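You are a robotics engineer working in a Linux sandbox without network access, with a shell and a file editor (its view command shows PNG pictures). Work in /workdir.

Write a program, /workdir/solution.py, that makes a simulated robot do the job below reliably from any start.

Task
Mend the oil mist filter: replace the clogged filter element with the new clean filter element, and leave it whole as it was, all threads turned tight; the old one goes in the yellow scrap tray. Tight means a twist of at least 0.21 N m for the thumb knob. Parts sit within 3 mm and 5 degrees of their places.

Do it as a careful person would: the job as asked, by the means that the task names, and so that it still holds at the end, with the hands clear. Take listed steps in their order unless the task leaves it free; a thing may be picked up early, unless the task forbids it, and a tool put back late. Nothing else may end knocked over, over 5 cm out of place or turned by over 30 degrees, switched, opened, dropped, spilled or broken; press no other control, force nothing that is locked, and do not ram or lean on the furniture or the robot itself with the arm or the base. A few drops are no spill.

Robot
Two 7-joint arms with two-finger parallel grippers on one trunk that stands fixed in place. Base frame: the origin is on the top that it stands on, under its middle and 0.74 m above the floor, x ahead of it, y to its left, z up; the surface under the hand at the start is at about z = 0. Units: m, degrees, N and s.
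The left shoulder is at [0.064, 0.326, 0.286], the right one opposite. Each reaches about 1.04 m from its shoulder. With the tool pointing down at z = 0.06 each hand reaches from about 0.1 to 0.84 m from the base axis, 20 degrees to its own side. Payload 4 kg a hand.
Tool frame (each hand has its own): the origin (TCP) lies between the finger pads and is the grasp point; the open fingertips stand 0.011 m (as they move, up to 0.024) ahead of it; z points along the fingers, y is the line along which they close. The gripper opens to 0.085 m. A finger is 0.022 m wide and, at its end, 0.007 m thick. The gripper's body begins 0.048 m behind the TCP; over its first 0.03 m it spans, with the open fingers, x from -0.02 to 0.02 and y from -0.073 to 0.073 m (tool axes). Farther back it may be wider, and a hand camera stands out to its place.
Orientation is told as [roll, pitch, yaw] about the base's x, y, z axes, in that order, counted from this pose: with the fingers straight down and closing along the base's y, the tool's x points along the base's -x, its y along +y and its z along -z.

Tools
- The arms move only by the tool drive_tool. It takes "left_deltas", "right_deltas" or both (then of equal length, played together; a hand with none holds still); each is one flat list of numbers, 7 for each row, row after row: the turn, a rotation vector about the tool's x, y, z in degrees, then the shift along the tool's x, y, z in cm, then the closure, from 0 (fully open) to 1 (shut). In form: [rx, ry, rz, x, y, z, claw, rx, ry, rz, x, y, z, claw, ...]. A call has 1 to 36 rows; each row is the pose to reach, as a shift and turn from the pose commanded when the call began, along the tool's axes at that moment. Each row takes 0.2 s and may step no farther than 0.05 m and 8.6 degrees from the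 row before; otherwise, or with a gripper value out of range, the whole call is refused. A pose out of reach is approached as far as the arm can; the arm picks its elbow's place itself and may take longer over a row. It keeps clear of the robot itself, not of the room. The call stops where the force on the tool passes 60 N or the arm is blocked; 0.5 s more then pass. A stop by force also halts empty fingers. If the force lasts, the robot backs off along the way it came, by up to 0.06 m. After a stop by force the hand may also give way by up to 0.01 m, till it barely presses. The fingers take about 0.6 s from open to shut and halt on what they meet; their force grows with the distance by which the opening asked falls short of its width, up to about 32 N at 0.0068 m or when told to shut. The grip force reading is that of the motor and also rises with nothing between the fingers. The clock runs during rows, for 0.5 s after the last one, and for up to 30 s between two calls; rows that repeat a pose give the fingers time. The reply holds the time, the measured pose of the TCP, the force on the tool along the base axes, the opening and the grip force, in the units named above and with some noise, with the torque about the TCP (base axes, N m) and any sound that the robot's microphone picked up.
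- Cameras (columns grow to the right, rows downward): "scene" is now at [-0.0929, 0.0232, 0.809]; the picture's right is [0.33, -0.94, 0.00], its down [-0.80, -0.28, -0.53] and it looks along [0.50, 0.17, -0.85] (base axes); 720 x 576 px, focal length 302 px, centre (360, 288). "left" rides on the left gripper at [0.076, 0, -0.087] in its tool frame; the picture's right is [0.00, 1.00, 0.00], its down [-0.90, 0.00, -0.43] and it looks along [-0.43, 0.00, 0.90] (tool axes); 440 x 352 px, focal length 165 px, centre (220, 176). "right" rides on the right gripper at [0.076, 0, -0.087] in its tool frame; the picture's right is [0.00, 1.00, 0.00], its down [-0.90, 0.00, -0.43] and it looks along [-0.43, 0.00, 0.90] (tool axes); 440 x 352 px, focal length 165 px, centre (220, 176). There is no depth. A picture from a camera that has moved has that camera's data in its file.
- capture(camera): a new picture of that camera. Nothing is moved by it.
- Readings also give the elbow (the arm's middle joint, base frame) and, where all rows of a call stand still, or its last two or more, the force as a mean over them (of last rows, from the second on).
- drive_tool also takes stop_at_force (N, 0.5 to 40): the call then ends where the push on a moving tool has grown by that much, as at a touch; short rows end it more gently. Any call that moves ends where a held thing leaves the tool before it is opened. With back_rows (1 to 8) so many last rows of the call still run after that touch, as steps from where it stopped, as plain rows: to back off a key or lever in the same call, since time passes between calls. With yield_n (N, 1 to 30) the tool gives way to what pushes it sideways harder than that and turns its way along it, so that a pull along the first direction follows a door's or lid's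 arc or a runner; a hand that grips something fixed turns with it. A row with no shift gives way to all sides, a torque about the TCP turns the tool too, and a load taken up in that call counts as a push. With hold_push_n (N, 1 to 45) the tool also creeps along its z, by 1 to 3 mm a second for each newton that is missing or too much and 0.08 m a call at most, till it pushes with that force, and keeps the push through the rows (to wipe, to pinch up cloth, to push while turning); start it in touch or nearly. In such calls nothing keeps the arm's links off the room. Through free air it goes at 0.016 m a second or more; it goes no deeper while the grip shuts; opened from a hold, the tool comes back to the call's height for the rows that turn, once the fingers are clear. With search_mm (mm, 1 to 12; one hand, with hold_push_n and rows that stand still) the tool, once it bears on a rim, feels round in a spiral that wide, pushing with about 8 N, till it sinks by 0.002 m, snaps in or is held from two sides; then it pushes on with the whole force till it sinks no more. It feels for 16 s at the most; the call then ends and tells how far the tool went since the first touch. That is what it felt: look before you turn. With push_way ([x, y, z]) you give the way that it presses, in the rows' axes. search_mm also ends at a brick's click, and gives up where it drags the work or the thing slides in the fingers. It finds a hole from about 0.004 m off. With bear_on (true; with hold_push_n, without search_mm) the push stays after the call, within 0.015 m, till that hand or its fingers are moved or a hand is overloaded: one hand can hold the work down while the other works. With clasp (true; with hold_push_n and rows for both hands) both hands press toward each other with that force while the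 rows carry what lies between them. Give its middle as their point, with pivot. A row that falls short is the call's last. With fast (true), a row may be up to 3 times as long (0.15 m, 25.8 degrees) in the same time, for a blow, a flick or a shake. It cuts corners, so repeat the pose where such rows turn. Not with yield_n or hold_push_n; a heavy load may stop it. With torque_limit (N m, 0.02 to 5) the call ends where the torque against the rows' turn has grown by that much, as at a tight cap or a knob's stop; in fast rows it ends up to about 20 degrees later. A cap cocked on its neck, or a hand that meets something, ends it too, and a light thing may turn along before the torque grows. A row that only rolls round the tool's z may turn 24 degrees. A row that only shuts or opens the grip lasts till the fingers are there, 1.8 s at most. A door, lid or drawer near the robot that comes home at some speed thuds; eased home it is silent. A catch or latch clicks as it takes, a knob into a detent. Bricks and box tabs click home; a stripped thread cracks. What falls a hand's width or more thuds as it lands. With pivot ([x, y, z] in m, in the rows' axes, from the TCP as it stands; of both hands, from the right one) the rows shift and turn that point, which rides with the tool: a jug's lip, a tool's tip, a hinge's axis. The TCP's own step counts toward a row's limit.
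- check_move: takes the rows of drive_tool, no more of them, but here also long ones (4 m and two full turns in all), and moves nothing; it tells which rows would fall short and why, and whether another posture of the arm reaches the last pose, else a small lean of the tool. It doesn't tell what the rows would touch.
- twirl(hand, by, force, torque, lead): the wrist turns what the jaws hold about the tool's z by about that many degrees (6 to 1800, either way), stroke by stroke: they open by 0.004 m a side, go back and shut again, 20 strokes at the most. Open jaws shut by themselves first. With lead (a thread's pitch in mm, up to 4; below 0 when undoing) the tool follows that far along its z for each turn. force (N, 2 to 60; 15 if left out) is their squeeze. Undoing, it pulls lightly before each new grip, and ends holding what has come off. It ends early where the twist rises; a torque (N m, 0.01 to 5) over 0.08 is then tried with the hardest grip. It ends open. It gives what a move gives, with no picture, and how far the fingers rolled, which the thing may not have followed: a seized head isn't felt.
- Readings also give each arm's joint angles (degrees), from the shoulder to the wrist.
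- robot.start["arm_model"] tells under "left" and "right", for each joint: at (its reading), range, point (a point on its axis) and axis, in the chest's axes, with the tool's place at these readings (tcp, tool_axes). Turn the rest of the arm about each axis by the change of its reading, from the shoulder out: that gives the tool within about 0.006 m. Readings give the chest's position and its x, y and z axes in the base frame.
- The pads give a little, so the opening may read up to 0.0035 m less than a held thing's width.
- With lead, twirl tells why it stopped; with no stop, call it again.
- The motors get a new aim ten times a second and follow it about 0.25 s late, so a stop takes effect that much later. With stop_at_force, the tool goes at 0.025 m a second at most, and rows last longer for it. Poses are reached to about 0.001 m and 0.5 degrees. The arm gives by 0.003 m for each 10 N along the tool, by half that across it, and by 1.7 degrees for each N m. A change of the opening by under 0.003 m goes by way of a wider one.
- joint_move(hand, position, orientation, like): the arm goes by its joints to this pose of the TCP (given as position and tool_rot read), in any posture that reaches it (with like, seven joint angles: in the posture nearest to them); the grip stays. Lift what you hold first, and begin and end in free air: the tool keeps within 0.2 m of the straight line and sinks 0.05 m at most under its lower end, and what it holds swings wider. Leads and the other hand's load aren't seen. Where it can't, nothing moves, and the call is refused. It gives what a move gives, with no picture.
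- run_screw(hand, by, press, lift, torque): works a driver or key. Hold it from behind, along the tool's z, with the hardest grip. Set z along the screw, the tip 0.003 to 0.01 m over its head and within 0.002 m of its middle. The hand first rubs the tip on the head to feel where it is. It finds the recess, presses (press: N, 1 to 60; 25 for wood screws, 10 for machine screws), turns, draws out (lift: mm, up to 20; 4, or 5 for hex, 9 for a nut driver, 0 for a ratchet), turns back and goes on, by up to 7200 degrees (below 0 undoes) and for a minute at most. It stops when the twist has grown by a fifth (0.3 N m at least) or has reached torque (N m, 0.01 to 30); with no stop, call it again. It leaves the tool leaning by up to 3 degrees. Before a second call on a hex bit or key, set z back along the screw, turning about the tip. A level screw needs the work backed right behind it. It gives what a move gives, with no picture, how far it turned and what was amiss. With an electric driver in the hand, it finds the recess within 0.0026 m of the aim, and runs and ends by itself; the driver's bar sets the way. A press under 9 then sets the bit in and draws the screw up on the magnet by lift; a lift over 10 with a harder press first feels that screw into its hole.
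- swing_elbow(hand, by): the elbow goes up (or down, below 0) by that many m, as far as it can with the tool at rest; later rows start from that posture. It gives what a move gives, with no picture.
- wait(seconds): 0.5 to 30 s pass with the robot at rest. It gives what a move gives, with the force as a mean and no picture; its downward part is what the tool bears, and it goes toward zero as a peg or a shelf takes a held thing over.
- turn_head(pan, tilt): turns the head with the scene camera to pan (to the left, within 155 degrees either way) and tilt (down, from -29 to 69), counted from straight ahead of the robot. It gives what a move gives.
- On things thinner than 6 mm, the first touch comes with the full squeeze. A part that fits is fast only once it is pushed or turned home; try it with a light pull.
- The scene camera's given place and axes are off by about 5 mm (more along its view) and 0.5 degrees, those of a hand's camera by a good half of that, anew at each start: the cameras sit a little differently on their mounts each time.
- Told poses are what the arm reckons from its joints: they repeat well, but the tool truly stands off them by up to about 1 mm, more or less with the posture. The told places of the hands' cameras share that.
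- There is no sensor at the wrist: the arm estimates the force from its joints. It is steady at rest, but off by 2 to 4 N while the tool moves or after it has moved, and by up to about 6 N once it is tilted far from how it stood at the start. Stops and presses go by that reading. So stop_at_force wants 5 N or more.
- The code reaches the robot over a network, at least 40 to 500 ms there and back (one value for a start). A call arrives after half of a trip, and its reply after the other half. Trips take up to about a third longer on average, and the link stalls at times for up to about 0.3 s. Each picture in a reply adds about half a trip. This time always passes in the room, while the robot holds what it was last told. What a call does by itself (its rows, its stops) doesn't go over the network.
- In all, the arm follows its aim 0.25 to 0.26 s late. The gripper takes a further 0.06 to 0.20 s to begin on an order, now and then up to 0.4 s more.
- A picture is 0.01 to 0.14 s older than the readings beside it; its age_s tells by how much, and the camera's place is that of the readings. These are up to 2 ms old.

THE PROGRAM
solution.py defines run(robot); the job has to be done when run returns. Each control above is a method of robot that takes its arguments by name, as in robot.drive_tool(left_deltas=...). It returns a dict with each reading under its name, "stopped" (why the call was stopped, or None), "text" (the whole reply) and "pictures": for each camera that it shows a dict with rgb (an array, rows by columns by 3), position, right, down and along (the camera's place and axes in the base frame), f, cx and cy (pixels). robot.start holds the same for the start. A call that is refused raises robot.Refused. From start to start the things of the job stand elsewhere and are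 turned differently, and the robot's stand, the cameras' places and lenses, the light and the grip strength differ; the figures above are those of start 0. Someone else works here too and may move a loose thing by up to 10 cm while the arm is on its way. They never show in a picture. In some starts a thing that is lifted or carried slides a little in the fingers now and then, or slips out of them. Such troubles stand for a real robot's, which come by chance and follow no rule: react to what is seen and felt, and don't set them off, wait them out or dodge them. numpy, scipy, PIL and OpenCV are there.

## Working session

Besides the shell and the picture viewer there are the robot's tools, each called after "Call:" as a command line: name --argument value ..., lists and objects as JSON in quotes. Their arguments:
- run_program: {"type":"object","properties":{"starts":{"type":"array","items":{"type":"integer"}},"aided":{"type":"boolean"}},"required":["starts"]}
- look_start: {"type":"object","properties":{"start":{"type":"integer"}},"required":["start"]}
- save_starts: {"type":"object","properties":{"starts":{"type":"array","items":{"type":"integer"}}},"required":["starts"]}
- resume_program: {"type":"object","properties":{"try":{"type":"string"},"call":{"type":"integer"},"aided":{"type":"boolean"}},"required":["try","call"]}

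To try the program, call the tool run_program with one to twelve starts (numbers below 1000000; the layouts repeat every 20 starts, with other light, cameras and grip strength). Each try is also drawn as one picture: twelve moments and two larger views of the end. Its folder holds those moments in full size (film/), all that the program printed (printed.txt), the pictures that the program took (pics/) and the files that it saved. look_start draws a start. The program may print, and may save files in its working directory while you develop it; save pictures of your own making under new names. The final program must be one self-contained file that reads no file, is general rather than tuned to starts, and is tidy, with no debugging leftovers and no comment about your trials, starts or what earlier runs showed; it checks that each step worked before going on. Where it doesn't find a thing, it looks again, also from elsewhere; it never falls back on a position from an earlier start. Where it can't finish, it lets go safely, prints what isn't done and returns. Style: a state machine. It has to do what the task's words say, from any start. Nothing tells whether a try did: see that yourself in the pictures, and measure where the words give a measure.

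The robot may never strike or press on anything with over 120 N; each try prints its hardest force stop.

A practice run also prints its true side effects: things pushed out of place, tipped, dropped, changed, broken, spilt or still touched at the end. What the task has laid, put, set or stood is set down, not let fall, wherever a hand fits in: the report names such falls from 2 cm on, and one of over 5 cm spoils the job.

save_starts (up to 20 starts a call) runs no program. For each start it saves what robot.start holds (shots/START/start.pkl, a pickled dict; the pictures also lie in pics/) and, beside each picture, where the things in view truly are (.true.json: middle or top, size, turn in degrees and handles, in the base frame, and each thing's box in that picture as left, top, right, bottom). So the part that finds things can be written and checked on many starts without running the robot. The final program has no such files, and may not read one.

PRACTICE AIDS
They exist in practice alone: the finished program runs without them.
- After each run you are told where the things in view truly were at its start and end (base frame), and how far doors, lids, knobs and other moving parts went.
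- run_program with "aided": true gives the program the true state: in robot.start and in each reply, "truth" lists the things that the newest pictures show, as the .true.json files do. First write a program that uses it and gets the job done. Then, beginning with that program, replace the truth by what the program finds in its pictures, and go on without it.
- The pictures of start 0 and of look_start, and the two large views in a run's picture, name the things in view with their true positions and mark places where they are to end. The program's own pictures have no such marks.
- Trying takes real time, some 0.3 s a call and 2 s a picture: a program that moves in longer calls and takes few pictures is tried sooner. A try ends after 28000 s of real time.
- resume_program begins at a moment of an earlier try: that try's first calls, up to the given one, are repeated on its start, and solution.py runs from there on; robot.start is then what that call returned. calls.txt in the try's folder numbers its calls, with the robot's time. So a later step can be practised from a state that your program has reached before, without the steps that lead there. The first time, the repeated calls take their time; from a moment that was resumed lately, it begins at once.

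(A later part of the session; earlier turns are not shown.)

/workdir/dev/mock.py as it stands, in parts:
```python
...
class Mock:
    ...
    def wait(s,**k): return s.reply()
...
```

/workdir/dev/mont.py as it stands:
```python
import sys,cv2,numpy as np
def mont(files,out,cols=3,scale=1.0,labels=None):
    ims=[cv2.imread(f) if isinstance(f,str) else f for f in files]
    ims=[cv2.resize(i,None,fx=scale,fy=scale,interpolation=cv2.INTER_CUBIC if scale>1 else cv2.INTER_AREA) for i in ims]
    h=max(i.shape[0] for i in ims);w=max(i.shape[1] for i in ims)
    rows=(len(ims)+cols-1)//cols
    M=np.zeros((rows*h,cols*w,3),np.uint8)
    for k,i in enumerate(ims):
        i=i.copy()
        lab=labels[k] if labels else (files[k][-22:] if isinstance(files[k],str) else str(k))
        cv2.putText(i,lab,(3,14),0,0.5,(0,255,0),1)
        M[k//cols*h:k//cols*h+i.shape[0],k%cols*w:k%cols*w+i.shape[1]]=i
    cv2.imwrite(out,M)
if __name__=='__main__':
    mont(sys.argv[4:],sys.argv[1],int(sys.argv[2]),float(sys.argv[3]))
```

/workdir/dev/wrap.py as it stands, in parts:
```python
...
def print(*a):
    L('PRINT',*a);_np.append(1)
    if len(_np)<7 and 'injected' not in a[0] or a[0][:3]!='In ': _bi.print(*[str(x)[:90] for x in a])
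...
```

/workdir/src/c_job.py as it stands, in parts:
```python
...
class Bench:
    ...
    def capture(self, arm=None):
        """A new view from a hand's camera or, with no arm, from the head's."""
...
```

Call:
run_program --starts '[312,313,314,315,316,317,318,319,321,328,330,334]'

```text
start 312: the program ran to its end; ended at 816 s after 359 calls; force stops 0; side effects: none; picture: runs/037_start312/film.png
truly, at the start (base frame, m): filter stand middle [0.212, 0.084, 0.073], turned -75.0 degrees; clean filter element middle [0.269, 0.48, 0.028], turned 170.0 degrees; filter housing middle [0.212, 0.084, 0.078], turned -75.0 degrees; vent hood middle [0.212, 0.084, 0.131], turned -75.0 degrees; thumb knob middle [0.212, 0.084, 0.146], turned -75.0 degrees; scrap tray top [0.278, -0.143, 0.004], turned -94.0 degrees; filter leaflet middle [0.575, 0.114, 0.133], turned -89.0 degrees; spares board middle [0.248, 0.362, 0.008], turned -84.0 degrees; yellow scrap tray middle [0.278, -0.143, 0.015], turned -94.0 degrees
truly, at the end (base frame, m): filter stand middle [0.212, 0.084, 0.073], turned -75.0 degrees; clean filter element middle [0.212, 0.084, 0.074], turned 115.0 degrees; filter housing middle [0.212, 0.084, 0.078], turned -75.0 degrees; charcoal disc middle [0.213, 0.085, 0.124], turned -80.0 degrees; vent hood middle [0.213, 0.085, 0.131], turned -82.0 degrees; thumb knob middle [0.212, 0.084, 0.146], turned -150.0 degrees; clogged filter element middle [0.274, -0.145, 0.032], turned -104.0 degrees; scrap tray top [0.278, -0.143, 0.004], turned -94.0 degrees; yellow scrap tray middle [0.278, -0.143, 0.015], turned -94.0 degrees; spares board middle [0.248, 0.362, 0.008], turned -84.0 degrees; filter leaflet middle [0.575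, 0.114, 0.133], turned -89.0 degrees
The filter is whole and tight, with the clean element; the old one is in the tray.

start 313: the program ran to its end; ended at 675 s after 337 calls; force stops 0; side effects: none; picture: runs/037_start313/film.png
truly, at the start (base frame, m): filter stand middle [0.371, 0.191, 0.073], turned -100.0 degrees; clean filter element middle [0.234, 0.323, 0.028], turned -13.0 degrees; filter housing middle [0.371, 0.191, 0.078], turned -100.0 degrees; vent hood middle [0.371, 0.191, 0.131], turned -100.0 degrees; thumb knob middle [0.371, 0.191, 0.146], turned -100.0 degrees; scrap tray top [0.343, -0.156, 0.004], turned -69.0 degrees; yellow scrap tray middle [0.343, -0.156, 0.015], turned -69.0 degrees; filter leaflet middle [0.604, 0.087, 0.133], turned -97.0 degrees; spares board middle [0.335, 0.42, 0.008], turned -94.0 degrees
truly, at the end (base frame, m): filter stand middle [0.371, 0.191, 0.073], turned -100.0 degrees; clean filter element middle [0.372, 0.191, 0.074], turned -28.0 degrees; filter housing middle [0.372, 0.191, 0.078], turned -100.0 degrees; vent hood middle [0.372, 0.191, 0.131], turned -101.0 degrees; thumb knob middle [0.371, 0.191, 0.146], turned 179.0 degrees; clogged filter element middle [0.343, -0.161, 0.032], turned -129.0 degrees; scrap tray top [0.343, -0.156, 0.004], turned -69.0 degrees; yellow scrap tray middle [0.343, -0.156, 0.015], turned -69.0 degrees; spares board middle [0.335, 0.42, 0.008], turned -94.0 degrees; filter leaflet middle [0.604, 0.087, 0.133], turned -97.0 degrees
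The filter is whole and tight, with the clean element; the old one is in the tray.

start 314: the program ran to its end; ended at 798 s after 393 calls; force stops 0; side effects: none; picture: runs/037_start314/film.png
truly, at the start (base frame, m): filter stand middle [0.221, 0.312, 0.073], turned -153.0 degrees; clean filter element middle [0.243, 0.559, 0.043], turned 55.0 degrees; filter housing middle [0.221, 0.312, 0.078], turned -153.0 degrees; vent hood middle [0.221, 0.312, 0.131], turned -153.0 degrees; thumb knob middle [0.221, 0.312, 0.146], turned -153.0 degrees; scrap tray top [0.272, -0.025, 0.004], turned -80.0 degrees; filter leaflet middle [0.499, 0.257, 0.133], turned -81.0 degrees; spares board middle [0.274, 0.535, 0.008], turned -85.0 degrees; yellow scrap tray middle [0.272, -0.025, 0.015], turned -80.0 degrees
truly, at the end (base frame, m): filter stand middle [0.221, 0.312, 0.073], turned -153.0 degrees; clean filter element middle [0.222, 0.313, 0.074], turned -20.0 degrees; filter housing middle [0.222, 0.313, 0.078], turned -158.0 degrees; vent hood middle [0.221, 0.313, 0.131], turned -153.0 degrees; thumb knob middle [0.221, 0.312, 0.146], turned 178.0 degrees; clogged filter element middle [0.265, -0.028, 0.032], turned -172.0 degrees; scrap tray top [0.272, -0.025, 0.004], turned -80.0 degrees; spares board middle [0.275, 0.535, 0.008], turned -85.0 degrees; yellow scrap tray middle [0.272, -0.025, 0.015], turned -80.0 degrees
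The filter is whole and tight, with the clean element; the old one is in the tray.

start 315: the program ran to its end; ended at 800 s after 365 calls; force stops 0; side effects: none; picture: runs/037_start315/film.png
truly, at the start (base frame, m): filter stand middle [0.333, 0.059, 0.073], turned -6.0 degrees; clean filter element middle [0.239, 0.196, 0.028], turned 157.0 degrees; filter housing middle [0.333, 0.059, 0.078], turned -6.0 degrees; charcoal disc middle [0.333, 0.059, 0.124], turned -6.0 degrees; vent hood middle [0.333, 0.059, 0.131], turned -6.0 degrees; thumb knob middle [0.333, 0.059, 0.146], turned -6.0 degrees; scrap tray top [0.368, -0.19, 0.004], turned -101.0 degrees; yellow scrap tray middle [0.368, -0.19, 0.015], turned -101.0 degrees; filter leaflet middle [0.597, 0.115, 0.133], turned -91.0 degrees; spares board middle [0.318, 0.381, 0.008], turned -128.0 degrees
truly, at the end (base frame, m): filter stand middle [0.333, 0.059, 0.073], turned -6.0 degrees; clean filter element middle [0.333, 0.059, 0.074], turned 140.0 degrees; filter housing middle [0.333, 0.059, 0.078], turned -5.0 degrees; charcoal disc middle [0.333, 0.059, 0.124], turned -37.0 degrees; vent hood middle [0.333, 0.06, 0.131], turned -7.0 degrees; thumb knob middle [0.333, 0.059, 0.146], turned -73.0 degrees; clogged filter element middle [0.363, -0.188, 0.032], turned -36.0 degrees; scrap tray top [0.368, -0.19, 0.004], turned -101.0 degrees; yellow scrap tray middle [0.368, -0.19, 0.015], turned -101.0 degrees; spares board middle [0.318, 0.381, 0.008], turned -128.0 degrees
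The filter is whole and tight, with the clean element; the old one is in the tray.

start 316: the program ran to its end; ended at 771 s after 361 calls; force stops 0; side effects: none; picture: runs/037_start316/film.png
truly, at the start (base frame, m): filter stand middle [0.244, 0.15, 0.073], turned -144.0 degrees; clean filter element middle [0.389, 0.388, 0.028], turned 95.0 degrees; filter housing middle [0.244, 0.15, 0.078], turned -144.0 degrees; charcoal disc middle [0.244, 0.15, 0.124], turned -144.0 degrees; vent hood middle [0.244, 0.15, 0.131], turned -144.0 degrees; thumb knob middle [0.244, 0.15, 0.146], turned -144.0 degrees; scrap tray top [0.348, -0.089, 0.004], turned -114.0 degrees; yellow scrap tray middle [0.348, -0.089, 0.015], turned -114.0 degrees; spares board middle [0.331, 0.512, 0.008], turned -84.0 degrees; filter leaflet middle [0.617, 0.19, 0.133], turned -88.0 degrees
truly, at the end (base frame, m): filter stand middle [0.244, 0.15, 0.073], turned -144.0 degrees; clean filter element middle [0.244, 0.151, 0.074], turned 65.0 degrees; filter housing middle [0.243, 0.151, 0.078], turned -144.0 degrees; vent hood middle [0.243, 0.151, 0.131], turned -144.0 degrees; thumb knob middle [0.244, 0.15, 0.146], turned 109.0 degrees; clogged filter element middle [0.346, -0.089, 0.032], turned -173.0 degrees; scrap tray top [0.348, -0.089, 0.004], turned -114.0 degrees; spares board middle [0.331, 0.512, 0.008], turned -84.0 degrees; yellow scrap tray middle [0.348, -0.089, 0.015], turned -114.0 degrees
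The filter is whole and tight, with the clean element; the old one is in the tray.

start 317: the program ran to its end; ended at 864 s after 363 calls; force stops 0; side effects: none; picture: runs/037_start317/film.png
truly, at the start (base frame, m): filter stand middle [0.227, 0.169, 0.073], turned -108.0 degrees; clean filter element middle [0.231, 0.392, 0.028], turned 3.0 degrees; filter housing middle [0.227, 0.169, 0.078], turned -108.0 degrees; vent hood middle [0.227, 0.169, 0.131], turned -108.0 degrees; thumb knob middle [0.227, 0.169, 0.146], turned -108.0 degrees; scrap tray top [0.254, -0.082, 0.004], turned -90.0 degrees; yellow scrap tray middle [0.254, -0.082, 0.015], turned -90.0 degrees; filter leaflet middle [0.558, 0.236, 0.133], turned -93.0 degrees; spares board middle [0.27, 0.507, 0.008], turned -96.0 degrees
truly, at the end (base frame, m): filter stand middle [0.227, 0.17, 0.073], turned -109.0 degrees; clean filter element middle [0.227, 0.17, 0.074], turned -3.0 degrees; filter housing middle [0.227, 0.17, 0.078], turned -109.0 degrees; charcoal disc middle [0.227, 0.17, 0.124], turned -109.0 degrees; vent hood middle [0.227, 0.17, 0.131], turned -109.0 degrees; thumb knob middle [0.227, 0.17, 0.146], turned 99.0 degrees; clogged filter element middle [0.254, -0.083, 0.032], turned -128.0 degrees; scrap tray top [0.254, -0.082, 0.004], turned -90.0 degrees; spares board middle [0.27, 0.507, 0.008], turned -96.0 degrees; yellow scrap tray middle [0.254, -0.082, 0.015], turned -90.0 degrees
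The filter is whole and tight, with the clean element; the old one is in the tray.

start 318: the program ran to its end; ended at 764 s after 367 calls; force stops 0; side effects: none; picture: runs/037_start318/film.png
truly, at the start (base frame, m): filter stand middle [0.36, 0.225, 0.073], turned -52.0 degrees; clean filter element middle [0.388, 0.391, 0.043], turned -115.0 degrees; filter housing middle [0.36, 0.225, 0.078], turned -52.0 degrees; vent hood middle [0.36, 0.225, 0.131], turned -52.0 degrees; thumb knob middle [0.36, 0.225, 0.146], turned -52.0 degrees; scrap tray top [0.309, -0.087, 0.004], turned -101.0 degrees; filter leaflet middle [0.589, 0.177, 0.133], turned -93.0 degrees; yellow scrap tray middle [0.309, -0.087, 0.015], turned -101.0 degrees; spares board middle [0.365, 0.429, 0.008], turned -71.0 degrees
truly, at the end (base frame, m): filter stand middle [0.36, 0.225, 0.073], turned -52.0 degrees; clean filter element middle [0.361, 0.225, 0.074], turned 167.0 degrees; filter housing middle [0.361, 0.225, 0.078], turned -51.0 degrees; vent hood middle [0.36, 0.225, 0.131], turned -77.0 degrees; thumb knob middle [0.36, 0.225, 0.146], turned -133.0 degrees; clogged filter element middle [0.301, -0.088, 0.032], turned -65.0 degrees; scrap tray top [0.309, -0.087, 0.004], turned -101.0 degrees; yellow scrap tray middle [0.309, -0.087, 0.015], turned -101.0 degrees; spares board middle [0.365, 0.429, 0.008], turned -71.0 degrees
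The filter is whole and tight, with the clean element; the old one is in the tray.

start 319: the program ran to its end; ended at 776 s after 381 calls; force stops 0; side effects: none; picture: runs/037_start319/film.png
truly, at the start (base frame, m): filter stand middle [0.246, 0.08, 0.073], turned -91.0 degrees; clean filter element middle [0.278, 0.375, 0.043], turned 128.0 degrees; filter housing middle [0.246, 0.08, 0.078], turned -91.0 degrees; charcoal disc middle [0.246, 0.08, 0.124], turned -91.0 degrees; vent hood middle [0.246, 0.08, 0.131], turned -91.0 degrees; thumb knob middle [0.246, 0.08, 0.146], turned -91.0 degrees; scrap tray top [0.292, -0.176, 0.004], turned -86.0 degrees; filter leaflet middle [0.532, 0.139, 0.133], turned -85.0 degrees; yellow scrap tray middle [0.292, -0.176, 0.015], turned -86.0 degrees; spares board middle [0.251, 0.406, 0.008], turned -90.0 degrees
truly, at the end (base frame, m): filter stand middle [0.246, 0.08, 0.073], turned -91.0 degrees; clean filter element middle [0.247, 0.081, 0.074], turned 115.0 degrees; filter housing middle [0.246, 0.08, 0.078], turned -91.0 degrees; charcoal disc middle [0.246, 0.081, 0.124], turned -101.0 degrees; vent hood middle [0.247, 0.08, 0.131], turned -91.0 degrees; thumb knob middle [0.246, 0.08, 0.146], turned -163.0 degrees; clogged filter element middle [0.295, -0.175, 0.032], turned -123.0 degrees; scrap tray top [0.292, -0.176, 0.004], turned -86.0 degrees; yellow scrap tray middle [0.292, -0.176, 0.015], turned -86.0 degrees; spares board middle [0.251, 0.406, 0.008], turned -90.0 degrees; filter leaflet middle [0.532, 0.139, 0.133], turned -85.0 degrees
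The filter is whole and tight, with the clean element; the old one is in the tray.

start 321: the program ran to its end; ended at 828 s after 408 calls; force stops 0; side effects: none; picture: runs/037_start321/film.png
truly, at the start (base frame, m): filter stand middle [0.246, 0.137, 0.073], turned -144.0 degrees; clean filter element middle [0.376, 0.346, 0.02], turned -107.0 degrees; filter housing middle [0.246, 0.137, 0.078], turned -144.0 degrees; charcoal disc middle [0.246, 0.137, 0.124], turned -144.0 degrees; vent hood middle [0.246, 0.137, 0.131], turned -144.0 degrees; thumb knob middle [0.246, 0.137, 0.146], turned -144.0 degrees; scrap tray top [0.322, -0.096, 0.004], turned -117.0 degrees; yellow scrap tray middle [0.322, -0.096, 0.015], turned -117.0 degrees; spares board middle [0.277, 0.402, 0.008], turned -102.0 degrees; filter leaflet middle [0.569, 0.182, 0.133], turned -92.0 degrees
truly, at the end (base frame, m): filter stand middle [0.246, 0.138, 0.073], turned -144.0 degrees; clean filter element middle [0.246, 0.138, 0.074], turned -36.0 degrees; filter housing middle [0.246, 0.137, 0.078], turned -146.0 degrees; vent hood middle [0.246, 0.139, 0.131], turned -144.0 degrees; thumb knob middle [0.246, 0.138, 0.146], turned 154.0 degrees; clogged filter element middle [0.32, -0.096, 0.032], turned -171.0 degrees; scrap tray top [0.322, -0.096, 0.004], turned -117.0 degrees; yellow scrap tray middle [0.322, -0.096, 0.015], turned -117.0 degrees; spares board middle [0.277, 0.402, 0.008], turned -102.0 degrees
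In turn_up: the hands touched
In set_down: the left arm fell short of its aim
In set_down: a part left the fingers
The filter is whole and tight, with the clean element; the old one is in the tray.

start 328: the program ran to its end; ended at 768 s after 363 calls; force stops 0; side effects: none; picture: runs/037_start328/film.png
truly, at the start (base frame, m): filter stand middle [0.236, 0.19, 0.073], turned -136.0 degrees; clean filter element middle [0.349, 0.458, 0.028], turned 95.0 degrees; filter housing middle [0.236, 0.19, 0.078], turned -136.0 degrees; charcoal disc middle [0.236, 0.19, 0.124], turned -136.0 degrees; vent hood middle [0.236, 0.19, 0.131], turned -136.0 degrees; thumb knob middle [0.236, 0.19, 0.146], turned -136.0 degrees; scrap tray top [0.322, -0.154, 0.004], turned -72.0 degrees; filter leaflet middle [0.603, 0.133, 0.133], turned -85.0 degrees; yellow scrap tray middle [0.322, -0.154, 0.015], turned -72.0 degrees; spares board middle [0.296, 0.383, 0.008], turned -64.0 degrees
truly, at the end (base frame, m): filter stand middle [0.236, 0.19, 0.073], turned -136.0 degrees; clean filter element middle [0.236, 0.191, 0.074], turned 34.0 degrees; filter housing middle [0.237, 0.19, 0.078], turned -136.0 degrees; vent hood middle [0.237, 0.191, 0.131], turned -136.0 degrees; thumb knob middle [0.236, 0.19, 0.146], turned 147.0 degrees; clogged filter element middle [0.32, -0.156, 0.032], turned -174.0 degrees; scrap tray top [0.322, -0.154, 0.004], turned -72.0 degrees; yellow scrap tray middle [0.322, -0.154, 0.015], turned -72.0 degrees; spares board middle [0.296, 0.383, 0.008], turned -64.0 degrees
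The filter is whole and tight, with the clean element; the old one is in the tray.

start 330: the program ran to its end; ended at 804 s after 401 calls; force stops 0; side effects: none; picture: runs/037_start330/film.png
truly, at the start (base frame, m): filter stand middle [0.227, 0.23, 0.073], turned -47.0 degrees; clean filter element middle [0.355, 0.472, 0.043], turned -118.0 degrees; filter housing middle [0.227, 0.23, 0.078], turned -47.0 degrees; charcoal disc middle [0.227, 0.23, 0.124], turned -47.0 degrees; vent hood middle [0.227, 0.23, 0.131], turned -47.0 degrees; thumb knob middle [0.227, 0.23, 0.146], turned -47.0 degrees; scrap tray top [0.309, -0.14, 0.004], turned -100.0 degrees; filter leaflet middle [0.602, 0.152, 0.133], turned -98.0 degrees; spares board middle [0.325, 0.45, 0.008], turned -77.0 degrees; yellow scrap tray middle [0.309, -0.14, 0.015], turned -100.0 degrees
truly, at the end (base frame, m): filter stand middle [0.227, 0.231, 0.073], turned -47.0 degrees; clean filter element middle [0.228, 0.23, 0.074], turned 179.0 degrees; filter housing middle [0.227, 0.231, 0.078], turned -46.0 degrees; vent hood middle [0.227, 0.23, 0.131], turned -47.0 degrees; thumb knob middle [0.227, 0.231, 0.146], turned -23.0 degrees; clogged filter element middle [0.304, -0.139, 0.032], turned -82.0 degrees; scrap tray top [0.309, -0.14, 0.004], turned -100.0 degrees; yellow scrap tray middle [0.309, -0.14, 0.015], turned -100.0 degrees; spares board middle [0.325, 0.45, 0.008], turned -77.0 degrees
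The filter is whole and tight, with the clean element; the old one is in the tray.

start 334: the program ran to its end; ended at 773 s after 402 calls; force stops 0; side effects: none; picture: runs/037_start334/film.png
truly, at the start (base frame, m): filter stand middle [0.221, 0.312, 0.073], turned -153.0 degrees; clean filter element middle [0.243, 0.559, 0.043], turned 55.0 degrees; filter housing middle [0.221, 0.312, 0.078], turned -153.0 degrees; vent hood middle [0.221, 0.312, 0.131], turned -153.0 degrees; thumb knob middle [0.221, 0.312, 0.146], turned -153.0 degrees; scrap tray top [0.272, -0.025, 0.004], turned -80.0 degrees; filter leaflet middle [0.499, 0.257, 0.133], turned -81.0 degrees; spares board middle [0.275, 0.535, 0.008], turned -85.0 degrees; yellow scrap tray middle [0.272, -0.025, 0.015], turned -80.0 degrees
truly, at the end (base frame, m): filter stand middle [0.221, 0.312, 0.073], turned -153.0 degrees; clean filter element middle [0.222, 0.313, 0.074], turned -14.0 degrees; filter housing middle [0.222, 0.312, 0.078], turned -153.0 degrees; vent hood middle [0.221, 0.312, 0.131], turned -148.0 degrees; thumb knob middle [0.221, 0.312, 0.146], turned -176.0 degrees; clogged filter element middle [0.268, -0.027, 0.032], turned -173.0 degrees; scrap tray top [0.272, -0.025, 0.004], turned -80.0 degrees; spares board middle [0.275, 0.535, 0.008], turned -85.0 degrees; yellow scrap tray middle [0.272, -0.025, 0.015], turned -80.0 degrees
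The filter is whole and tight, with the clean element; the old one is in the tray.
```

View /workdir/runs/037_start321/film.png

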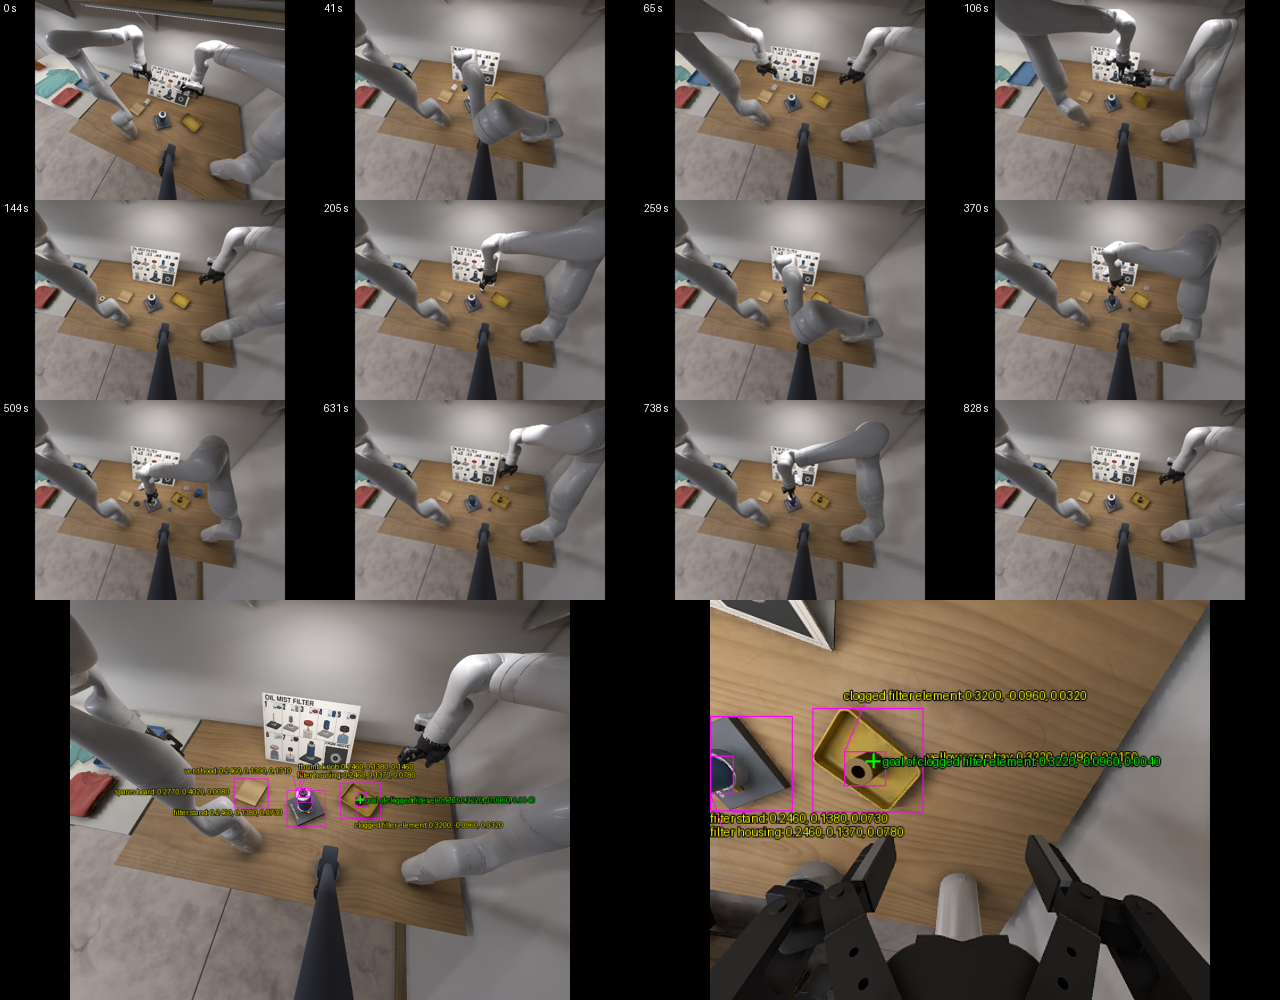

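```bash
cd /workdir && sed -n 20,135p runs/037_start321/calls.txt | awk '{printf "%s:%s:%s ", $1,$2,substr($4,1,5)}'; echo; ls runs/037_start321/pics | grep png | head -40 | tr '\n' ' '; ls runs/037_start321/film; awk '/== GRASP/{p=1} p{print} /== NEXT_STEP/{if(p)exit}' runs/029_start141/log.txt | sed 's/\["[a-z]* joints allow[^]]*\]"\]//; s/"[a-z]* joints allow[^]]*\]"//' | cut -c1-230
```

```text
20:50.0:drive 21:51.1:drive 22:52.2:turn_ 23:52.4:captu 24:53.9:turn_ 25:54.0:captu 26:58.4:drive 27:59.4:drive 28:59.6:captu 29:62.3:drive 30:62.4:captu 31:64.9:drive 32:65.0:captu 33:68.8:drive 34:68.9:captu 35:74.2:drive 36:74.3:captu 37:75.9:drive 38:78.7:drive 39:81.2:drive 40:83.6:drive 41:86.7:drive 42:89.8:drive 43:91.4:drive 44:94.5:drive 45:97.5:drive 46:99.9:drive 47:101.2:drive 48:102.4:drive 49:106.4:drive 50:108.5:wait 51:110.4:drive 52:113.5:drive 53:115.1:drive 54:118.2:drive 55:119.5:swing 56:121.8:drive 57:122.9:swing 58:123.0:captu 59:126.2:drive 60:127.0:drive 61:129.1:wait 62:135.0:drive 63:135.8:drive 64:139.0:drive 65:142.1:drive 66:142.9:drive 67:144.1:turn_ 68:144.2:captu 69:145.3:drive 70:147.4:wait 71:148.7:drive 72:149.8:turn_ 73:149.9:captu 74:151.7:drive 75:151.8:captu 76:154.6:drive 77:154.7:captu 78:157.1:drive 79:157.3:captu 80:161.5:drive 81:161.7:captu 82:166.1:drive 83:166.2:captu 84:167.6:drive 85:170.5:drive 86:172.2:drive 87:174.6:drive 88:177.8:drive 89:180.8:drive 90:181.6:drive 91:181.8:captu 92:184.9:drive 93:188.5:drive 94:189.8:drive 95:191.3:drive 96:192.5:drive 97:192.7:captu 98:194.2:drive 99:197.3:drive 100:200.5:drive 101:201.3:drive 102:204.5:drive 103:206.2:drive 104:206.3:captu 105:208.8:drive 106:210.2:drive 107:212.2:drive 108:213.4:drive 109:218.3:drive 110:219.3:drive 111:223.8:drive 112:225.2:drive 113:230.0:drive 114:231.0:drive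 115:235.6:drive 116:236.7:drive 117:241.6:drive 118:242.6:drive 119:247.1:drive 120:248.8:drive 121:253.7:drive 122:254.7:drive 123:259.3:drive 124:260.4:drive 125:265.4:drive 126:266.7:drive 127:271.2:drive 128:272.8:drive 129:277.6:drive 130:279.1:drive 131:283.8:drive 132:285.3:drive 133:290.1:drive 134:291.2:drive 135:292.2:drive 
000_left.png 000_right.png 000_scene.png 008_scene.png 012_right.png 015_right.png 018_right.png 020_right.png 030_scene.png 032_scene.png 036_left.png 038_left.png 041_left.png 043_left.png 046_left.png 075_left.png 088_scene.png 093_scene.png 095_left.png 097_left.png 099_left.png 102_left.png 104_left.png 114_left.png 121_left.png 129_right.png 183_right.png 190_right.png 193_right.png 202_right.png 208_right.png 213_right.png 219_right.png 226_right.png 229_right.png 237_right.png 243_right.png 247_right.png 254_right.png 260_right.png 00_0s.png
01_41s.png
02_65s.png
03_106s.png
04_144s.png
05_205s.png
06_259s.png
07_370s.png
08_509s.png
09_631s.png
10_738s.png
11_828s.png
== GRASP clean filter element TABLE [0.3776 0.3463 0.021 ] [-0.9579  0.2872  0.    ] stand [0.246  0.1367 0.    ] hold None rt 63
37    L drive ([0.2, 0.1, -0.21, -0.01, 0.04, 0.26, 0.29], 1) -> t 76 [0.3902, 0.3425, 0.0744] [0.2, 0.0, 163.1] F [0.5, 1.8, 1.2] Tz 0.05 w 0.0605 j3 -14  
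38    L drive ([0.2, 0.0, -0.21, -0.02, -0.02, 4.24, 0.29], 11) stop_at_force=8 -> t 78 [0.3905, 0.3422, 0.0326] [0.0, 0.3, 163.6] F [-1.2, -0.9, -0.3] Tz -0.02 w 0.0605 j3 -10  
39    L drive ([0.0, 0.0, 0.0, 0.0, 0.0, 0.0, 1.0], 1) -> t 80 [0.3905, 0.3425, 0.0326] [-0.3, 0.1, 163.7] F [0.4, 0.2, -0.7] Tz 0.03 w 0.0407 j3 -9  
== LIFT clean filter element TABLE [0.3776 0.3463 0.021 ] [-0.9579  0.2872  0.    ] stand [0.246  0.1367 0.    ] hold [-0.0135 -0.      0.0116] rt 68
40    L drive ([0.0, 0.0, 0.0, 0.03, -0.09, -17.0, 1.0], 9) -> t 83 [0.3902, 0.3425, 0.2028] [-0.3, 0.2, 163.7] F [-1.7, 1.3, 0.7] Tz 0.01 w 0.0407 j3 -21  
== TURN_UP clean filter element TABLE [0.3776 0.3463 0.021 ] [-0.9579  0.2872  0.    ] stand [0.246  0.1367 0.    ] hold [-0.0135 -0.      0.0116] rt 71
41    L drive ([-0.12, -0.37, -75.3, -23.21, -20.52, -4.69, 1.0], 12) -> t 86 [0.2254, 0.6058, 0.2491] [-0.4, 0.0, -121.1] F [0.9, 1.3, 0.4] Tz 0.06 w 0.0407 j3 10  
42    R drive ([59.98, 21.06, 10.04, 4.35, -14.27, -1.05, 0.0], 12) -> t 89 [0.3703, -0.0931, 0.261] [-62.8, 12.0, 177.3] F [-1.2, -0.2, -0.1] Tz -0.14 w 0.0851 j3 29  
43    R drive ([27.38, -5.49, 11.13, -2.21, -3.8, 5.47, 0.0], 5) -> t 90 [0.3502, -0.0253, 0.2653] [-89.9, 0.1, -179.9] F [-1.6, -1.7, 0.8] Tz -0.14 w 0.0851 j3 15  
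44    L drive ([-0.21, 0.13, -11.35, -4.46, 19.54, -1.14, 1.0], 12) -> t 94 [0.3698, 0.4656, 0.26] [0.1, -0.2, -110.2] F [-0.6, 0.0, -0.6] Tz 0.02 w 0.0407 j3 -3  
45    L drive ([0.08, 0.32, -11.69, -18.08, 10.74, -0.82, 1.0], 12) -> t 97 [0.4096, 0.2593, 0.2692] [0.1, 0.3, -98.4] F [-0.9, 2.2, -0.1] Tz -0.03 w 0.0407 j3 -17  
46    L drive ([0.12, -0.29, -8.4, -16.28, -3.62, -0.83, 1.0], 9) -> t 99 [0.35, 0.1034, 0.2763] [0.0, 0.0, -89.7] F [-0.9, 1.3, -0.4] Tz 0.04 w 0.0407 j3 -23  
47    L drive ([-0.0, 0.0, 0.3, -2.99, -0.02, -0.03, 1.0], 3) -> t 100 [0.35, 0.073, 0.2763] [0.0, 0.0, -90.2] F [-0.5, 0.1, 0.3] Tz 0.05 w 0.0407 j3 -24  
48    R drive ([0.0, 0.0, 0.0, 0.0, 0.0, 0.0, 0.08], 1) -> t 102 [0.3497, -0.0254, 0.2648] [-90.0, 0.0, -179.9] F [-1.2, 0.1, -0.2] Tz -0.1 w 0.0781 j3 15  
49    R drive ([0.0, 0.1, -0.0, 0.04, -0.02, 5.94, 0.08], 15) stop_at_force=10 -> t 105 [0.3504, 0.0342, 0.265] [-90.0, 0.0, -179.9] F [-1.5, -0.9, 1.7] Tz -0.14 w 0.0781 j3 10  
50    R drive ([0.0, 0.0, 0.0, 0.0, 0.0, 0.0, 1.0], 1) -> t 106 [0.3505, 0.0338, 0.265] [-89.8, 0.0, -180.0] F [-2.2, -1.3, -0.2] Tz -0.46 w 0.0407 j3 10  
51    L drive ([0.0, 0.0, 0.0, 0.0, 0.0, 0.0, 0.29], 1) -> t 108 [0.3501, 0.0736, 0.2768] [0.0, -0.1, -90.1] F [-0.7, 1.2, -0.2] Tz -0.02 w 0.0605 j3 -24  
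52    L drive ([0.0, 0.0, 0.0, 0.0, 0.0, -5.0, 0.29], 5) -> t 109 [0.35, 0.0738, 0.3267] [0.1, -0.1, -90.1] F [-1.6, 0.5, -1.1] Tz 0.05 w 0.0605 j3 -24  
53    L drive ([0.02, 0.08, 10.91, 21.84, 7.09, 2.68, 0.0], 12) -> t 112 [0.4204, 0.2921, 0.2998] [0.2, -0.1, -100.8] F [0.3, 0.0, 0.5] Tz -0.06 w 0.0851 j3 -12  
54    L drive ([0.18, 0.11, 11.11, 18.93, -10.19, 2.66, 0.0], 12) -> t 116 [0.3572, 0.4973, 0.2735] [0.1, 0.1, -111.9] F [-1.5, 0.3, 0.6] Tz 0.09 w 0.0851 j3 1  
55    L drive ([0.09, -0.11, 9.1, 4.99, -16.28, 2.33, 0.0], 10) -> t 118 [0.2247, 0.6044, 0.2507] [-0.2, 0.3, -121.1] F [-0.2, 1.1, -0.9] Tz 0.0 w 0.0851 j3 13  
== SET_DOWN clean filter element TABLE [0.3776 0.3463 0.021 ] [-0.9579  0.2872  0.    ] stand [0.246  0.1367 0.    ] hold [0.    0.    0.026] rt 107
56    R drive ([-68.95, -24.74, -34.74, 2.45, 3.3, 1.43, 1.0], 12) -> t 121 [0.3756, 0.0488, 0.2329] [-13.7, 12.0, -141.7] F [-2.3, -1.4, 0.6] Tz 0.01 w 0.0407 j3 27  
57    R drive ([-12.39, -13.28, -10.08, 0.42, 0.35, 0.94, 1.0], 3) -> t 123 [0.3812, 0.0511, 0.2238] [-0.2, -0.3, -130.2] F [-0.2, 0.4, -1.0] Tz -0.03 w 0.0407 j3 28  
58   capture right true [0.381, 0.051, 0.199] [0.171, 0.227] tilt 179 yaw -26.0 stand [0.246, 0.137] -144.0
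59    R drive ([-0.2, 0.3, -0.11, 0.12, 0.01, 13.78, 1.0], 12) -> t 126 [0.381, 0.0519, 0.0852] [0.1, 0.0, -130.2] F [-0.8, 0.3, -0.5] Tz 0.14 w 0.0407 j3 24  
60    R drive ([0.1, 0.0, -0.11, 0.0, 0.02, 5.32, 1.0], 22) stop_at_force=5.0 -> t 130 [0.3814, 0.0522, 0.0528] [0.1, 0.0, -129.7] F [0.2, 1.2, 0.7] Tz 0.07 w 0.0407 j3 22 stopped in row 15 (right hand): the force on the tool chan
61    R drive ([0.0, 0.0, 0.0, 0.0, 0.0, 0.0, 0.29], 1) -> t 131 [0.3815, 0.0523, 0.0527] [0.1, 0.0, -129.7] F [0.1, 0.8, 0.4] Tz 0.09 w 0.0607 j3 22  
62    R drive ([0.0, 0.0, 0.0, 0.0, 0.01, -5.0, 0.29], 4) -> t 132 [0.381, 0.0518, 0.1031] [0.1, 0.1, -129.6] F [-1.4, 0.1, -1.0] Tz -0.21 w 0.0607 j3 24  
63    R drive ([0.0, 0.0, 0.0, 0.0, 0.0, 0.0, 0.0], 1) -> t 134 [0.381, 0.0518, 0.1028] [0.1, 0.0, -129.7] F [-0.6, 1.6, -1.2] Tz -0.11 w 0.0851 j3 24  
64   capture right
== NEXT_STEP clean filter element TABLE [0.3806 0.051  0.028 ] [0. 0. 1.] stand [0.246  0.1367 0.    ] hold None rt 123
```

```bash
cd /workdir && cat > solution.py <<'E'
def run(robot):
    s=robot.start
    print(s['stopped'])
    for side in ('left','right'): print(side,*[s[f'{side}_{k}'] for k in ('position','tool_rot','ft_force','grip_width','joint angles')])
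    print([l for l in s['text'].split('\n') if l and not l.startswith(('left_','right_','stopped','time','chest','head'))])
    for cam in ('left','right','scene'):
        t=robot.capture(camera=cam)['truth'];T={x['name']:x for x in (t.get('things',t) if isinstance(t,dict) else t)}
        x=T.get('clean filter element')
        if x and cam=='left': print(x['centre'],x['foot_top_z'],x['tilt'],x['yaw'])
E
```

```text
(no output)
```

Call:
resume_program --try "037_start321" --call 39 --aided true

```text
start 321: the program ran to its end; ended at 82 s after 3 calls; force stops 0; side effects: mf element is still touched; picture: runs/038_start321/film.png
truly, at the start (base frame, m): filter stand middle [0.246, 0.137, 0.073], turned -144.0 degrees; clean filter element middle [0.376, 0.346, 0.02], turned -107.0 degrees; filter housing middle [0.246, 0.137, 0.078], turned -144.0 degrees; charcoal disc middle [0.246, 0.137, 0.124], turned -144.0 degrees; vent hood middle [0.246, 0.137, 0.131], turned -144.0 degrees; thumb knob middle [0.246, 0.137, 0.146], turned -144.0 degrees; scrap tray top [0.322, -0.096, 0.004], turned -117.0 degrees; yellow scrap tray middle [0.322, -0.096, 0.015], turned -117.0 degrees; spares board middle [0.277, 0.402, 0.008], turned -102.0 degrees; filter leaflet middle [0.569, 0.182, 0.133], turned -92.0 degrees
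truly, at the end (base frame, m): filter stand middle [0.246, 0.137, 0.073], turned -144.0 degrees; clean filter element middle [0.376, 0.347, 0.02], turned -106.0 degrees; filter housing middle [0.246, 0.137, 0.078], turned -144.0 degrees; vent hood middle [0.246, 0.137, 0.131], turned -144.0 degrees; thumb knob middle [0.246, 0.137, 0.146], turned -144.0 degrees; scrap tray top [0.322, -0.096, 0.004], turned -117.0 degrees; spares board middle [0.277, 0.402, 0.008], turned -102.0 degrees; filter leaflet middle [0.569, 0.182, 0.133], turned -92.0 degrees; yellow scrap tray middle [0.322, -0.096, 0.015], turned -117.0 degrees
None
left [0.3917, 0.3424, 0.0327] [-0.1, 0.0, 163.0] [0.0, 0.5, 0.5] 0.0408 [-10.0, 33.6, -10.4, 127.7, 17.2, 20.0, 2.1]
right [0.3675, -0.2418, 0.2504] [-0.1, 0.1, -163.9] [-1.9, 0.3, 0.0] 0.0852 [26.8, 5.2, 12.2, 112.3, -1.4, 62.4, 2.1]
["left joints allow a turn about the tool's z of: [230.0, -260.0]"]
[0.376, 0.347, 0.02] [-0.005, 0.046] 90 -106.0
```

Call:
resume_program --try "037_start321" --call 49 --aided true

```text
start 321: the program ran to its end; ended at 107 s after 3 calls; force stops 0; side effects: mf element is still touched; picture: runs/039_start321/film.png
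truly, at the start (base frame, m): filter stand middle [0.246, 0.137, 0.073], turned -144.0 degrees; clean filter element middle [0.376, 0.346, 0.02], turned -107.0 degrees; filter housing middle [0.246, 0.137, 0.078], turned -144.0 degrees; charcoal disc middle [0.246, 0.137, 0.124], turned -144.0 degrees; vent hood middle [0.246, 0.137, 0.131], turned -144.0 degrees; thumb knob middle [0.246, 0.137, 0.146], turned -144.0 degrees; scrap tray top [0.322, -0.096, 0.004], turned -117.0 degrees; yellow scrap tray middle [0.322, -0.096, 0.015], turned -117.0 degrees; spares board middle [0.277, 0.402, 0.008], turned -102.0 degrees; filter leaflet middle [0.569, 0.182, 0.133], turned -92.0 degrees
truly, at the end (base frame, m): filter stand middle [0.246, 0.137, 0.073], turned -144.0 degrees; clean filter element middle [0.35, 0.058, 0.264], turned 0.0 degrees; filter housing middle [0.246, 0.137, 0.078], turned -144.0 degrees; charcoal disc middle [0.246, 0.137, 0.124], turned -144.0 degrees; vent hood middle [0.246, 0.137, 0.131], turned -144.0 degrees; thumb knob middle [0.246, 0.137, 0.146], turned -144.0 degrees; scrap tray top [0.322, -0.096, 0.004], turned -117.0 degrees; yellow scrap tray middle [0.322, -0.096, 0.015], turned -117.0 degrees; filter leaflet middle [0.569, 0.182, 0.133], turned -92.0 degrees; spares board middle [0.277, 0.402, 0.008], turned -102.0 degrees
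None
left [0.3496, 0.074, 0.2763] [0.2, -0.1, -89.7] [-0.3, 0.5, -1.0] 0.0408 [22.3, 14.1, -23.9, 97.5, 6.1, 69.4, -138.0]
right [0.3496, 0.0346, 0.2659] [-90.3, -0.1, 180.0] [0.9, 1.7, 0.2] 0.0788 [12.0, 45.9, 1.9, 135.6, -100.7, 91.9, 91.1]
["right joints allow a turn about the tool's z of: [270.0, -80.0]"]
[0.35, 0.058, 0.264] [0.239, 0.29] 90 0.0
```

Call:
resume_program --try "037_start321" --call 60 --aided true

```text
start 321: the program ran to its end; ended at 128 s after 3 calls; force stops 0; side effects: mf element is still touched; picture: runs/040_start321/film.png
truly, at the start (base frame, m): filter stand middle [0.246, 0.137, 0.073], turned -144.0 degrees; clean filter element middle [0.376, 0.346, 0.02], turned -107.0 degrees; filter housing middle [0.246, 0.137, 0.078], turned -144.0 degrees; charcoal disc middle [0.246, 0.137, 0.124], turned -144.0 degrees; vent hood middle [0.246, 0.137, 0.131], turned -144.0 degrees; thumb knob middle [0.246, 0.137, 0.146], turned -144.0 degrees; scrap tray top [0.322, -0.096, 0.004], turned -117.0 degrees; yellow scrap tray middle [0.322, -0.096, 0.015], turned -117.0 degrees; spares board middle [0.277, 0.402, 0.008], turned -102.0 degrees; filter leaflet middle [0.569, 0.182, 0.133], turned -92.0 degrees
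truly, at the end (base frame, m): filter stand middle [0.246, 0.137, 0.073], turned -144.0 degrees; clean filter element middle [0.384, 0.065, 0.041], turned -128.0 degrees; filter housing middle [0.246, 0.137, 0.078], turned -144.0 degrees; vent hood middle [0.246, 0.137, 0.131], turned -144.0 degrees; thumb knob middle [0.246, 0.137, 0.146], turned -144.0 degrees; scrap tray top [0.322, -0.096, 0.004], turned -117.0 degrees; yellow scrap tray middle [0.322, -0.096, 0.015], turned -117.0 degrees; filter leaflet middle [0.569, 0.182, 0.133], turned -92.0 degrees; spares board middle [0.277, 0.402, 0.008], turned -102.0 degrees
None
left [0.3962, 0.0552, 0.053] [0.8, -0.1, 141.4] [-1.0, 0.4, -1.5] 0.0408 [34.3, 37.6, -6.2, 107.7, 5.2, 35.1, -4.9]
right [0.3677, -0.2331, 0.248] [-0.8, 0.7, -163.5] [-0.8, 0.2, -0.2] 0.0852 [26.3, 5.4, 10.8, 112.6, -2.1, 61.5, 1.9]
["left joints allow a turn about the tool's z of: [230.0, -230.0]"]
[0.384, 0.065, 0.041] [0.015, 0.067] 90 -129.0
```

```bash
cd /workdir && cp old/sol036.py solution.py; ls -d runs/0{38,39,40}*/pics/*.png
```

```text
runs/038_start321/pics/052_left.png
runs/038_start321/pics/053_right.png
runs/038_start321/pics/054_scene.png
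runs/039_start321/pics/067_left.png
runs/039_start321/pics/068_right.png
runs/039_start321/pics/069_scene.png
runs/040_start321/pics/082_left.png
runs/040_start321/pics/083_right.png
runs/040_start321/pics/084_scene.png
```

```bash
cd /workdir && python dev/mont.py v/a.png 3 0.9 runs/039_start321/pics/067_left.png runs/039_start321/pics/068_right.png runs/040_start321/pics/082_left.png; cat > solution.py <<'E'
def run(robot):
    s=robot.start
    print(s['text'][:300].replace('\n',' | '))
    for k in range(3):
        for side in ('left','right'): print(s['time'],side,*[s[f'{side}_{k}'] for k in ('position','tool_rot','ft_force','elbow')])
        s=robot.wait(seconds=0.5)
E
```

```text
(no output)
```

View /workdir/v/a.png

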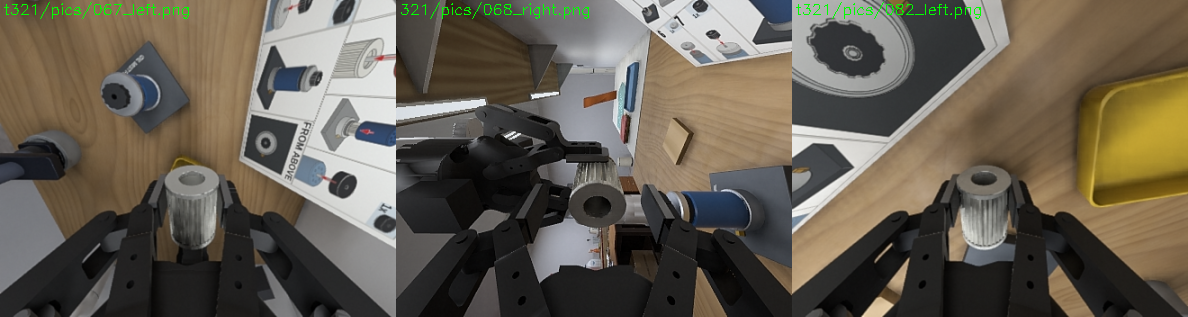

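Call:
resume_program --try "037_start321" --call 49

```text
start 321: the program ran to its end; ended at 110 s after 3 calls; force stops 0; side effects: mf element is still touched; picture: runs/041_start321/film.png
truly, at the start (base frame, m): filter stand middle [0.246, 0.137, 0.073], turned -144.0 degrees; clean filter element middle [0.376, 0.346, 0.02], turned -107.0 degrees; filter housing middle [0.246, 0.137, 0.078], turned -144.0 degrees; charcoal disc middle [0.246, 0.137, 0.124], turned -144.0 degrees; vent hood middle [0.246, 0.137, 0.131], turned -144.0 degrees; thumb knob middle [0.246, 0.137, 0.146], turned -144.0 degrees; scrap tray top [0.322, -0.096, 0.004], turned -117.0 degrees; yellow scrap tray middle [0.322, -0.096, 0.015], turned -117.0 degrees; spares board middle [0.277, 0.402, 0.008], turned -102.0 degrees; filter leaflet middle [0.569, 0.182, 0.133], turned -92.0 degrees
truly, at the end (base frame, m): filter stand middle [0.246, 0.137, 0.073], turned -144.0 degrees; clean filter element middle [0.35, 0.058, 0.264], turned 0.0 degrees; filter housing middle [0.246, 0.137, 0.078], turned -144.0 degrees; charcoal disc middle [0.246, 0.137, 0.124], turned -144.0 degrees; vent hood middle [0.246, 0.137, 0.131], turned -144.0 degrees; thumb knob middle [0.246, 0.137, 0.146], turned -144.0 degrees; scrap tray top [0.322, -0.096, 0.004], turned -117.0 degrees; yellow scrap tray middle [0.322, -0.096, 0.015], turned -117.0 degrees; filter leaflet middle [0.569, 0.182, 0.133], turned -92.0 degrees; spares board middle [0.277, 0.402, 0.008], turned -102.0 degrees
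time: 106.2 | left_position: [0.3496, 0.074, 0.2763] | left_tool_rot: [0.2, -0.1, -89.7] | left_ft_force: [-0.3, 0.5, -1.0] | left_wrist_torque: [0.03, 0.06, -0.01] | left_grip_width: 0.0408 | left_gripper_force: 42.3 | left_joint angles: [22.3, 14.1, -23.9, 97.5, 6.1, 69.4, -138.0] | left_elbow: [0.155, 0.2979, 0.
106.2 left [0.3496, 0.074, 0.2763] [0.2, -0.1, -89.7] [-0.3, 0.5, -1.0] [0.155, 0.2979, 0.6949]
106.2 right [0.3496, 0.0346, 0.2659] [-90.3, -0.1, 180.0] [0.9, 1.7, 0.2] [0.3567, -0.2723, 0.5791]
107.3 left [0.3496, 0.074, 0.2763] [0.2, -0.1, -89.7] [-0.3, 0.4, -0.9] [0.155, 0.2979, 0.6949]
107.3 right [0.3495, 0.0344, 0.2659] [-90.3, -0.1, 180.0] [1.5, 2.4, 0.2] [0.3567, -0.2723, 0.5791]
108.5 left [0.3496, 0.074, 0.2763] [0.2, -0.1, -89.7] [-0.3, 0.3, -1.0] [0.155, 0.2979, 0.6949]
108.5 right [0.3495, 0.0344, 0.2659] [-90.3, -0.1, 180.0] [1.9, 2.5, 0.0] [0.3567, -0.2723, 0.5791]
```

Call:
resume_program --try "037_start321" --call 57

```text
start 321: the program ran to its end; ended at 127 s after 3 calls; force stops 0; side effects: mf element is still touched; picture: runs/042_start321/film.png
truly, at the start (base frame, m): filter stand middle [0.246, 0.137, 0.073], turned -144.0 degrees; clean filter element middle [0.376, 0.346, 0.02], turned -107.0 degrees; filter housing middle [0.246, 0.137, 0.078], turned -144.0 degrees; charcoal disc middle [0.246, 0.137, 0.124], turned -144.0 degrees; vent hood middle [0.246, 0.137, 0.131], turned -144.0 degrees; thumb knob middle [0.246, 0.137, 0.146], turned -144.0 degrees; scrap tray top [0.322, -0.096, 0.004], turned -117.0 degrees; yellow scrap tray middle [0.322, -0.096, 0.015], turned -117.0 degrees; spares board middle [0.277, 0.402, 0.008], turned -102.0 degrees; filter leaflet middle [0.569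, 0.182, 0.133], turned -92.0 degrees
truly, at the end (base frame, m): filter stand middle [0.246, 0.137, 0.073], turned -144.0 degrees; clean filter element middle [0.388, 0.065, 0.189], turned -126.0 degrees; filter housing middle [0.246, 0.137, 0.078], turned -144.0 degrees; vent hood middle [0.246, 0.137, 0.131], turned -144.0 degrees; thumb knob middle [0.246, 0.137, 0.146], turned -144.0 degrees; scrap tray top [0.322, -0.096, 0.004], turned -117.0 degrees; filter leaflet middle [0.569, 0.182, 0.133], turned -92.0 degrees; yellow scrap tray middle [0.322, -0.096, 0.015], turned -117.0 degrees; spares board middle [0.277, 0.402, 0.008], turned -102.0 degrees
time: 123.5 | left_position: [0.4007, 0.0555, 0.2014] | left_tool_rot: [1.1, 0.5, 141.9] | left_ft_force: [-0.4, -0.3, -0.6] | left_wrist_torque: [-0.05, 0.01, -0.04] | left_grip_width: 0.0408 | left_gripper_force: 42.2 | left_joint angles: [31.3, 23.6, -9.2, 97.6, 3.1, 58.6, -3.3] | left_elbow: [0.206, 0.2469, 0.6
123.5 left [0.4007, 0.0555, 0.2014] [1.1, 0.5, 141.9] [-0.4, -0.3, -0.6] [0.206, 0.2469, 0.6719]
123.5 right [0.3677, -0.2331, 0.2479] [-0.8, 0.6, -163.5] [-0.8, 0.6, 0.3] [0.0987, -0.3173, 0.7051]
124.7 left [0.4007, 0.0555, 0.2014] [1.1, 0.5, 141.9] [-0.6, -0.3, -0.5] [0.2059, 0.2479, 0.6719]
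124.7 right [0.3677, -0.2331, 0.248] [-0.8, 0.7, -163.5] [-1.1, 0.9, 0.1] [0.0987, -0.3173, 0.7051]
125.8 left [0.4007, 0.0554, 0.2014] [1.1, 0.5, 141.9] [-0.5, -0.3, -0.5] [0.2059, 0.2479, 0.6719]
125.8 right [0.3677, -0.2331, 0.248] [-0.8, 0.7, -163.5] [-1.2, 0.7, 0.4] [0.0987, -0.3173, 0.7051]
```

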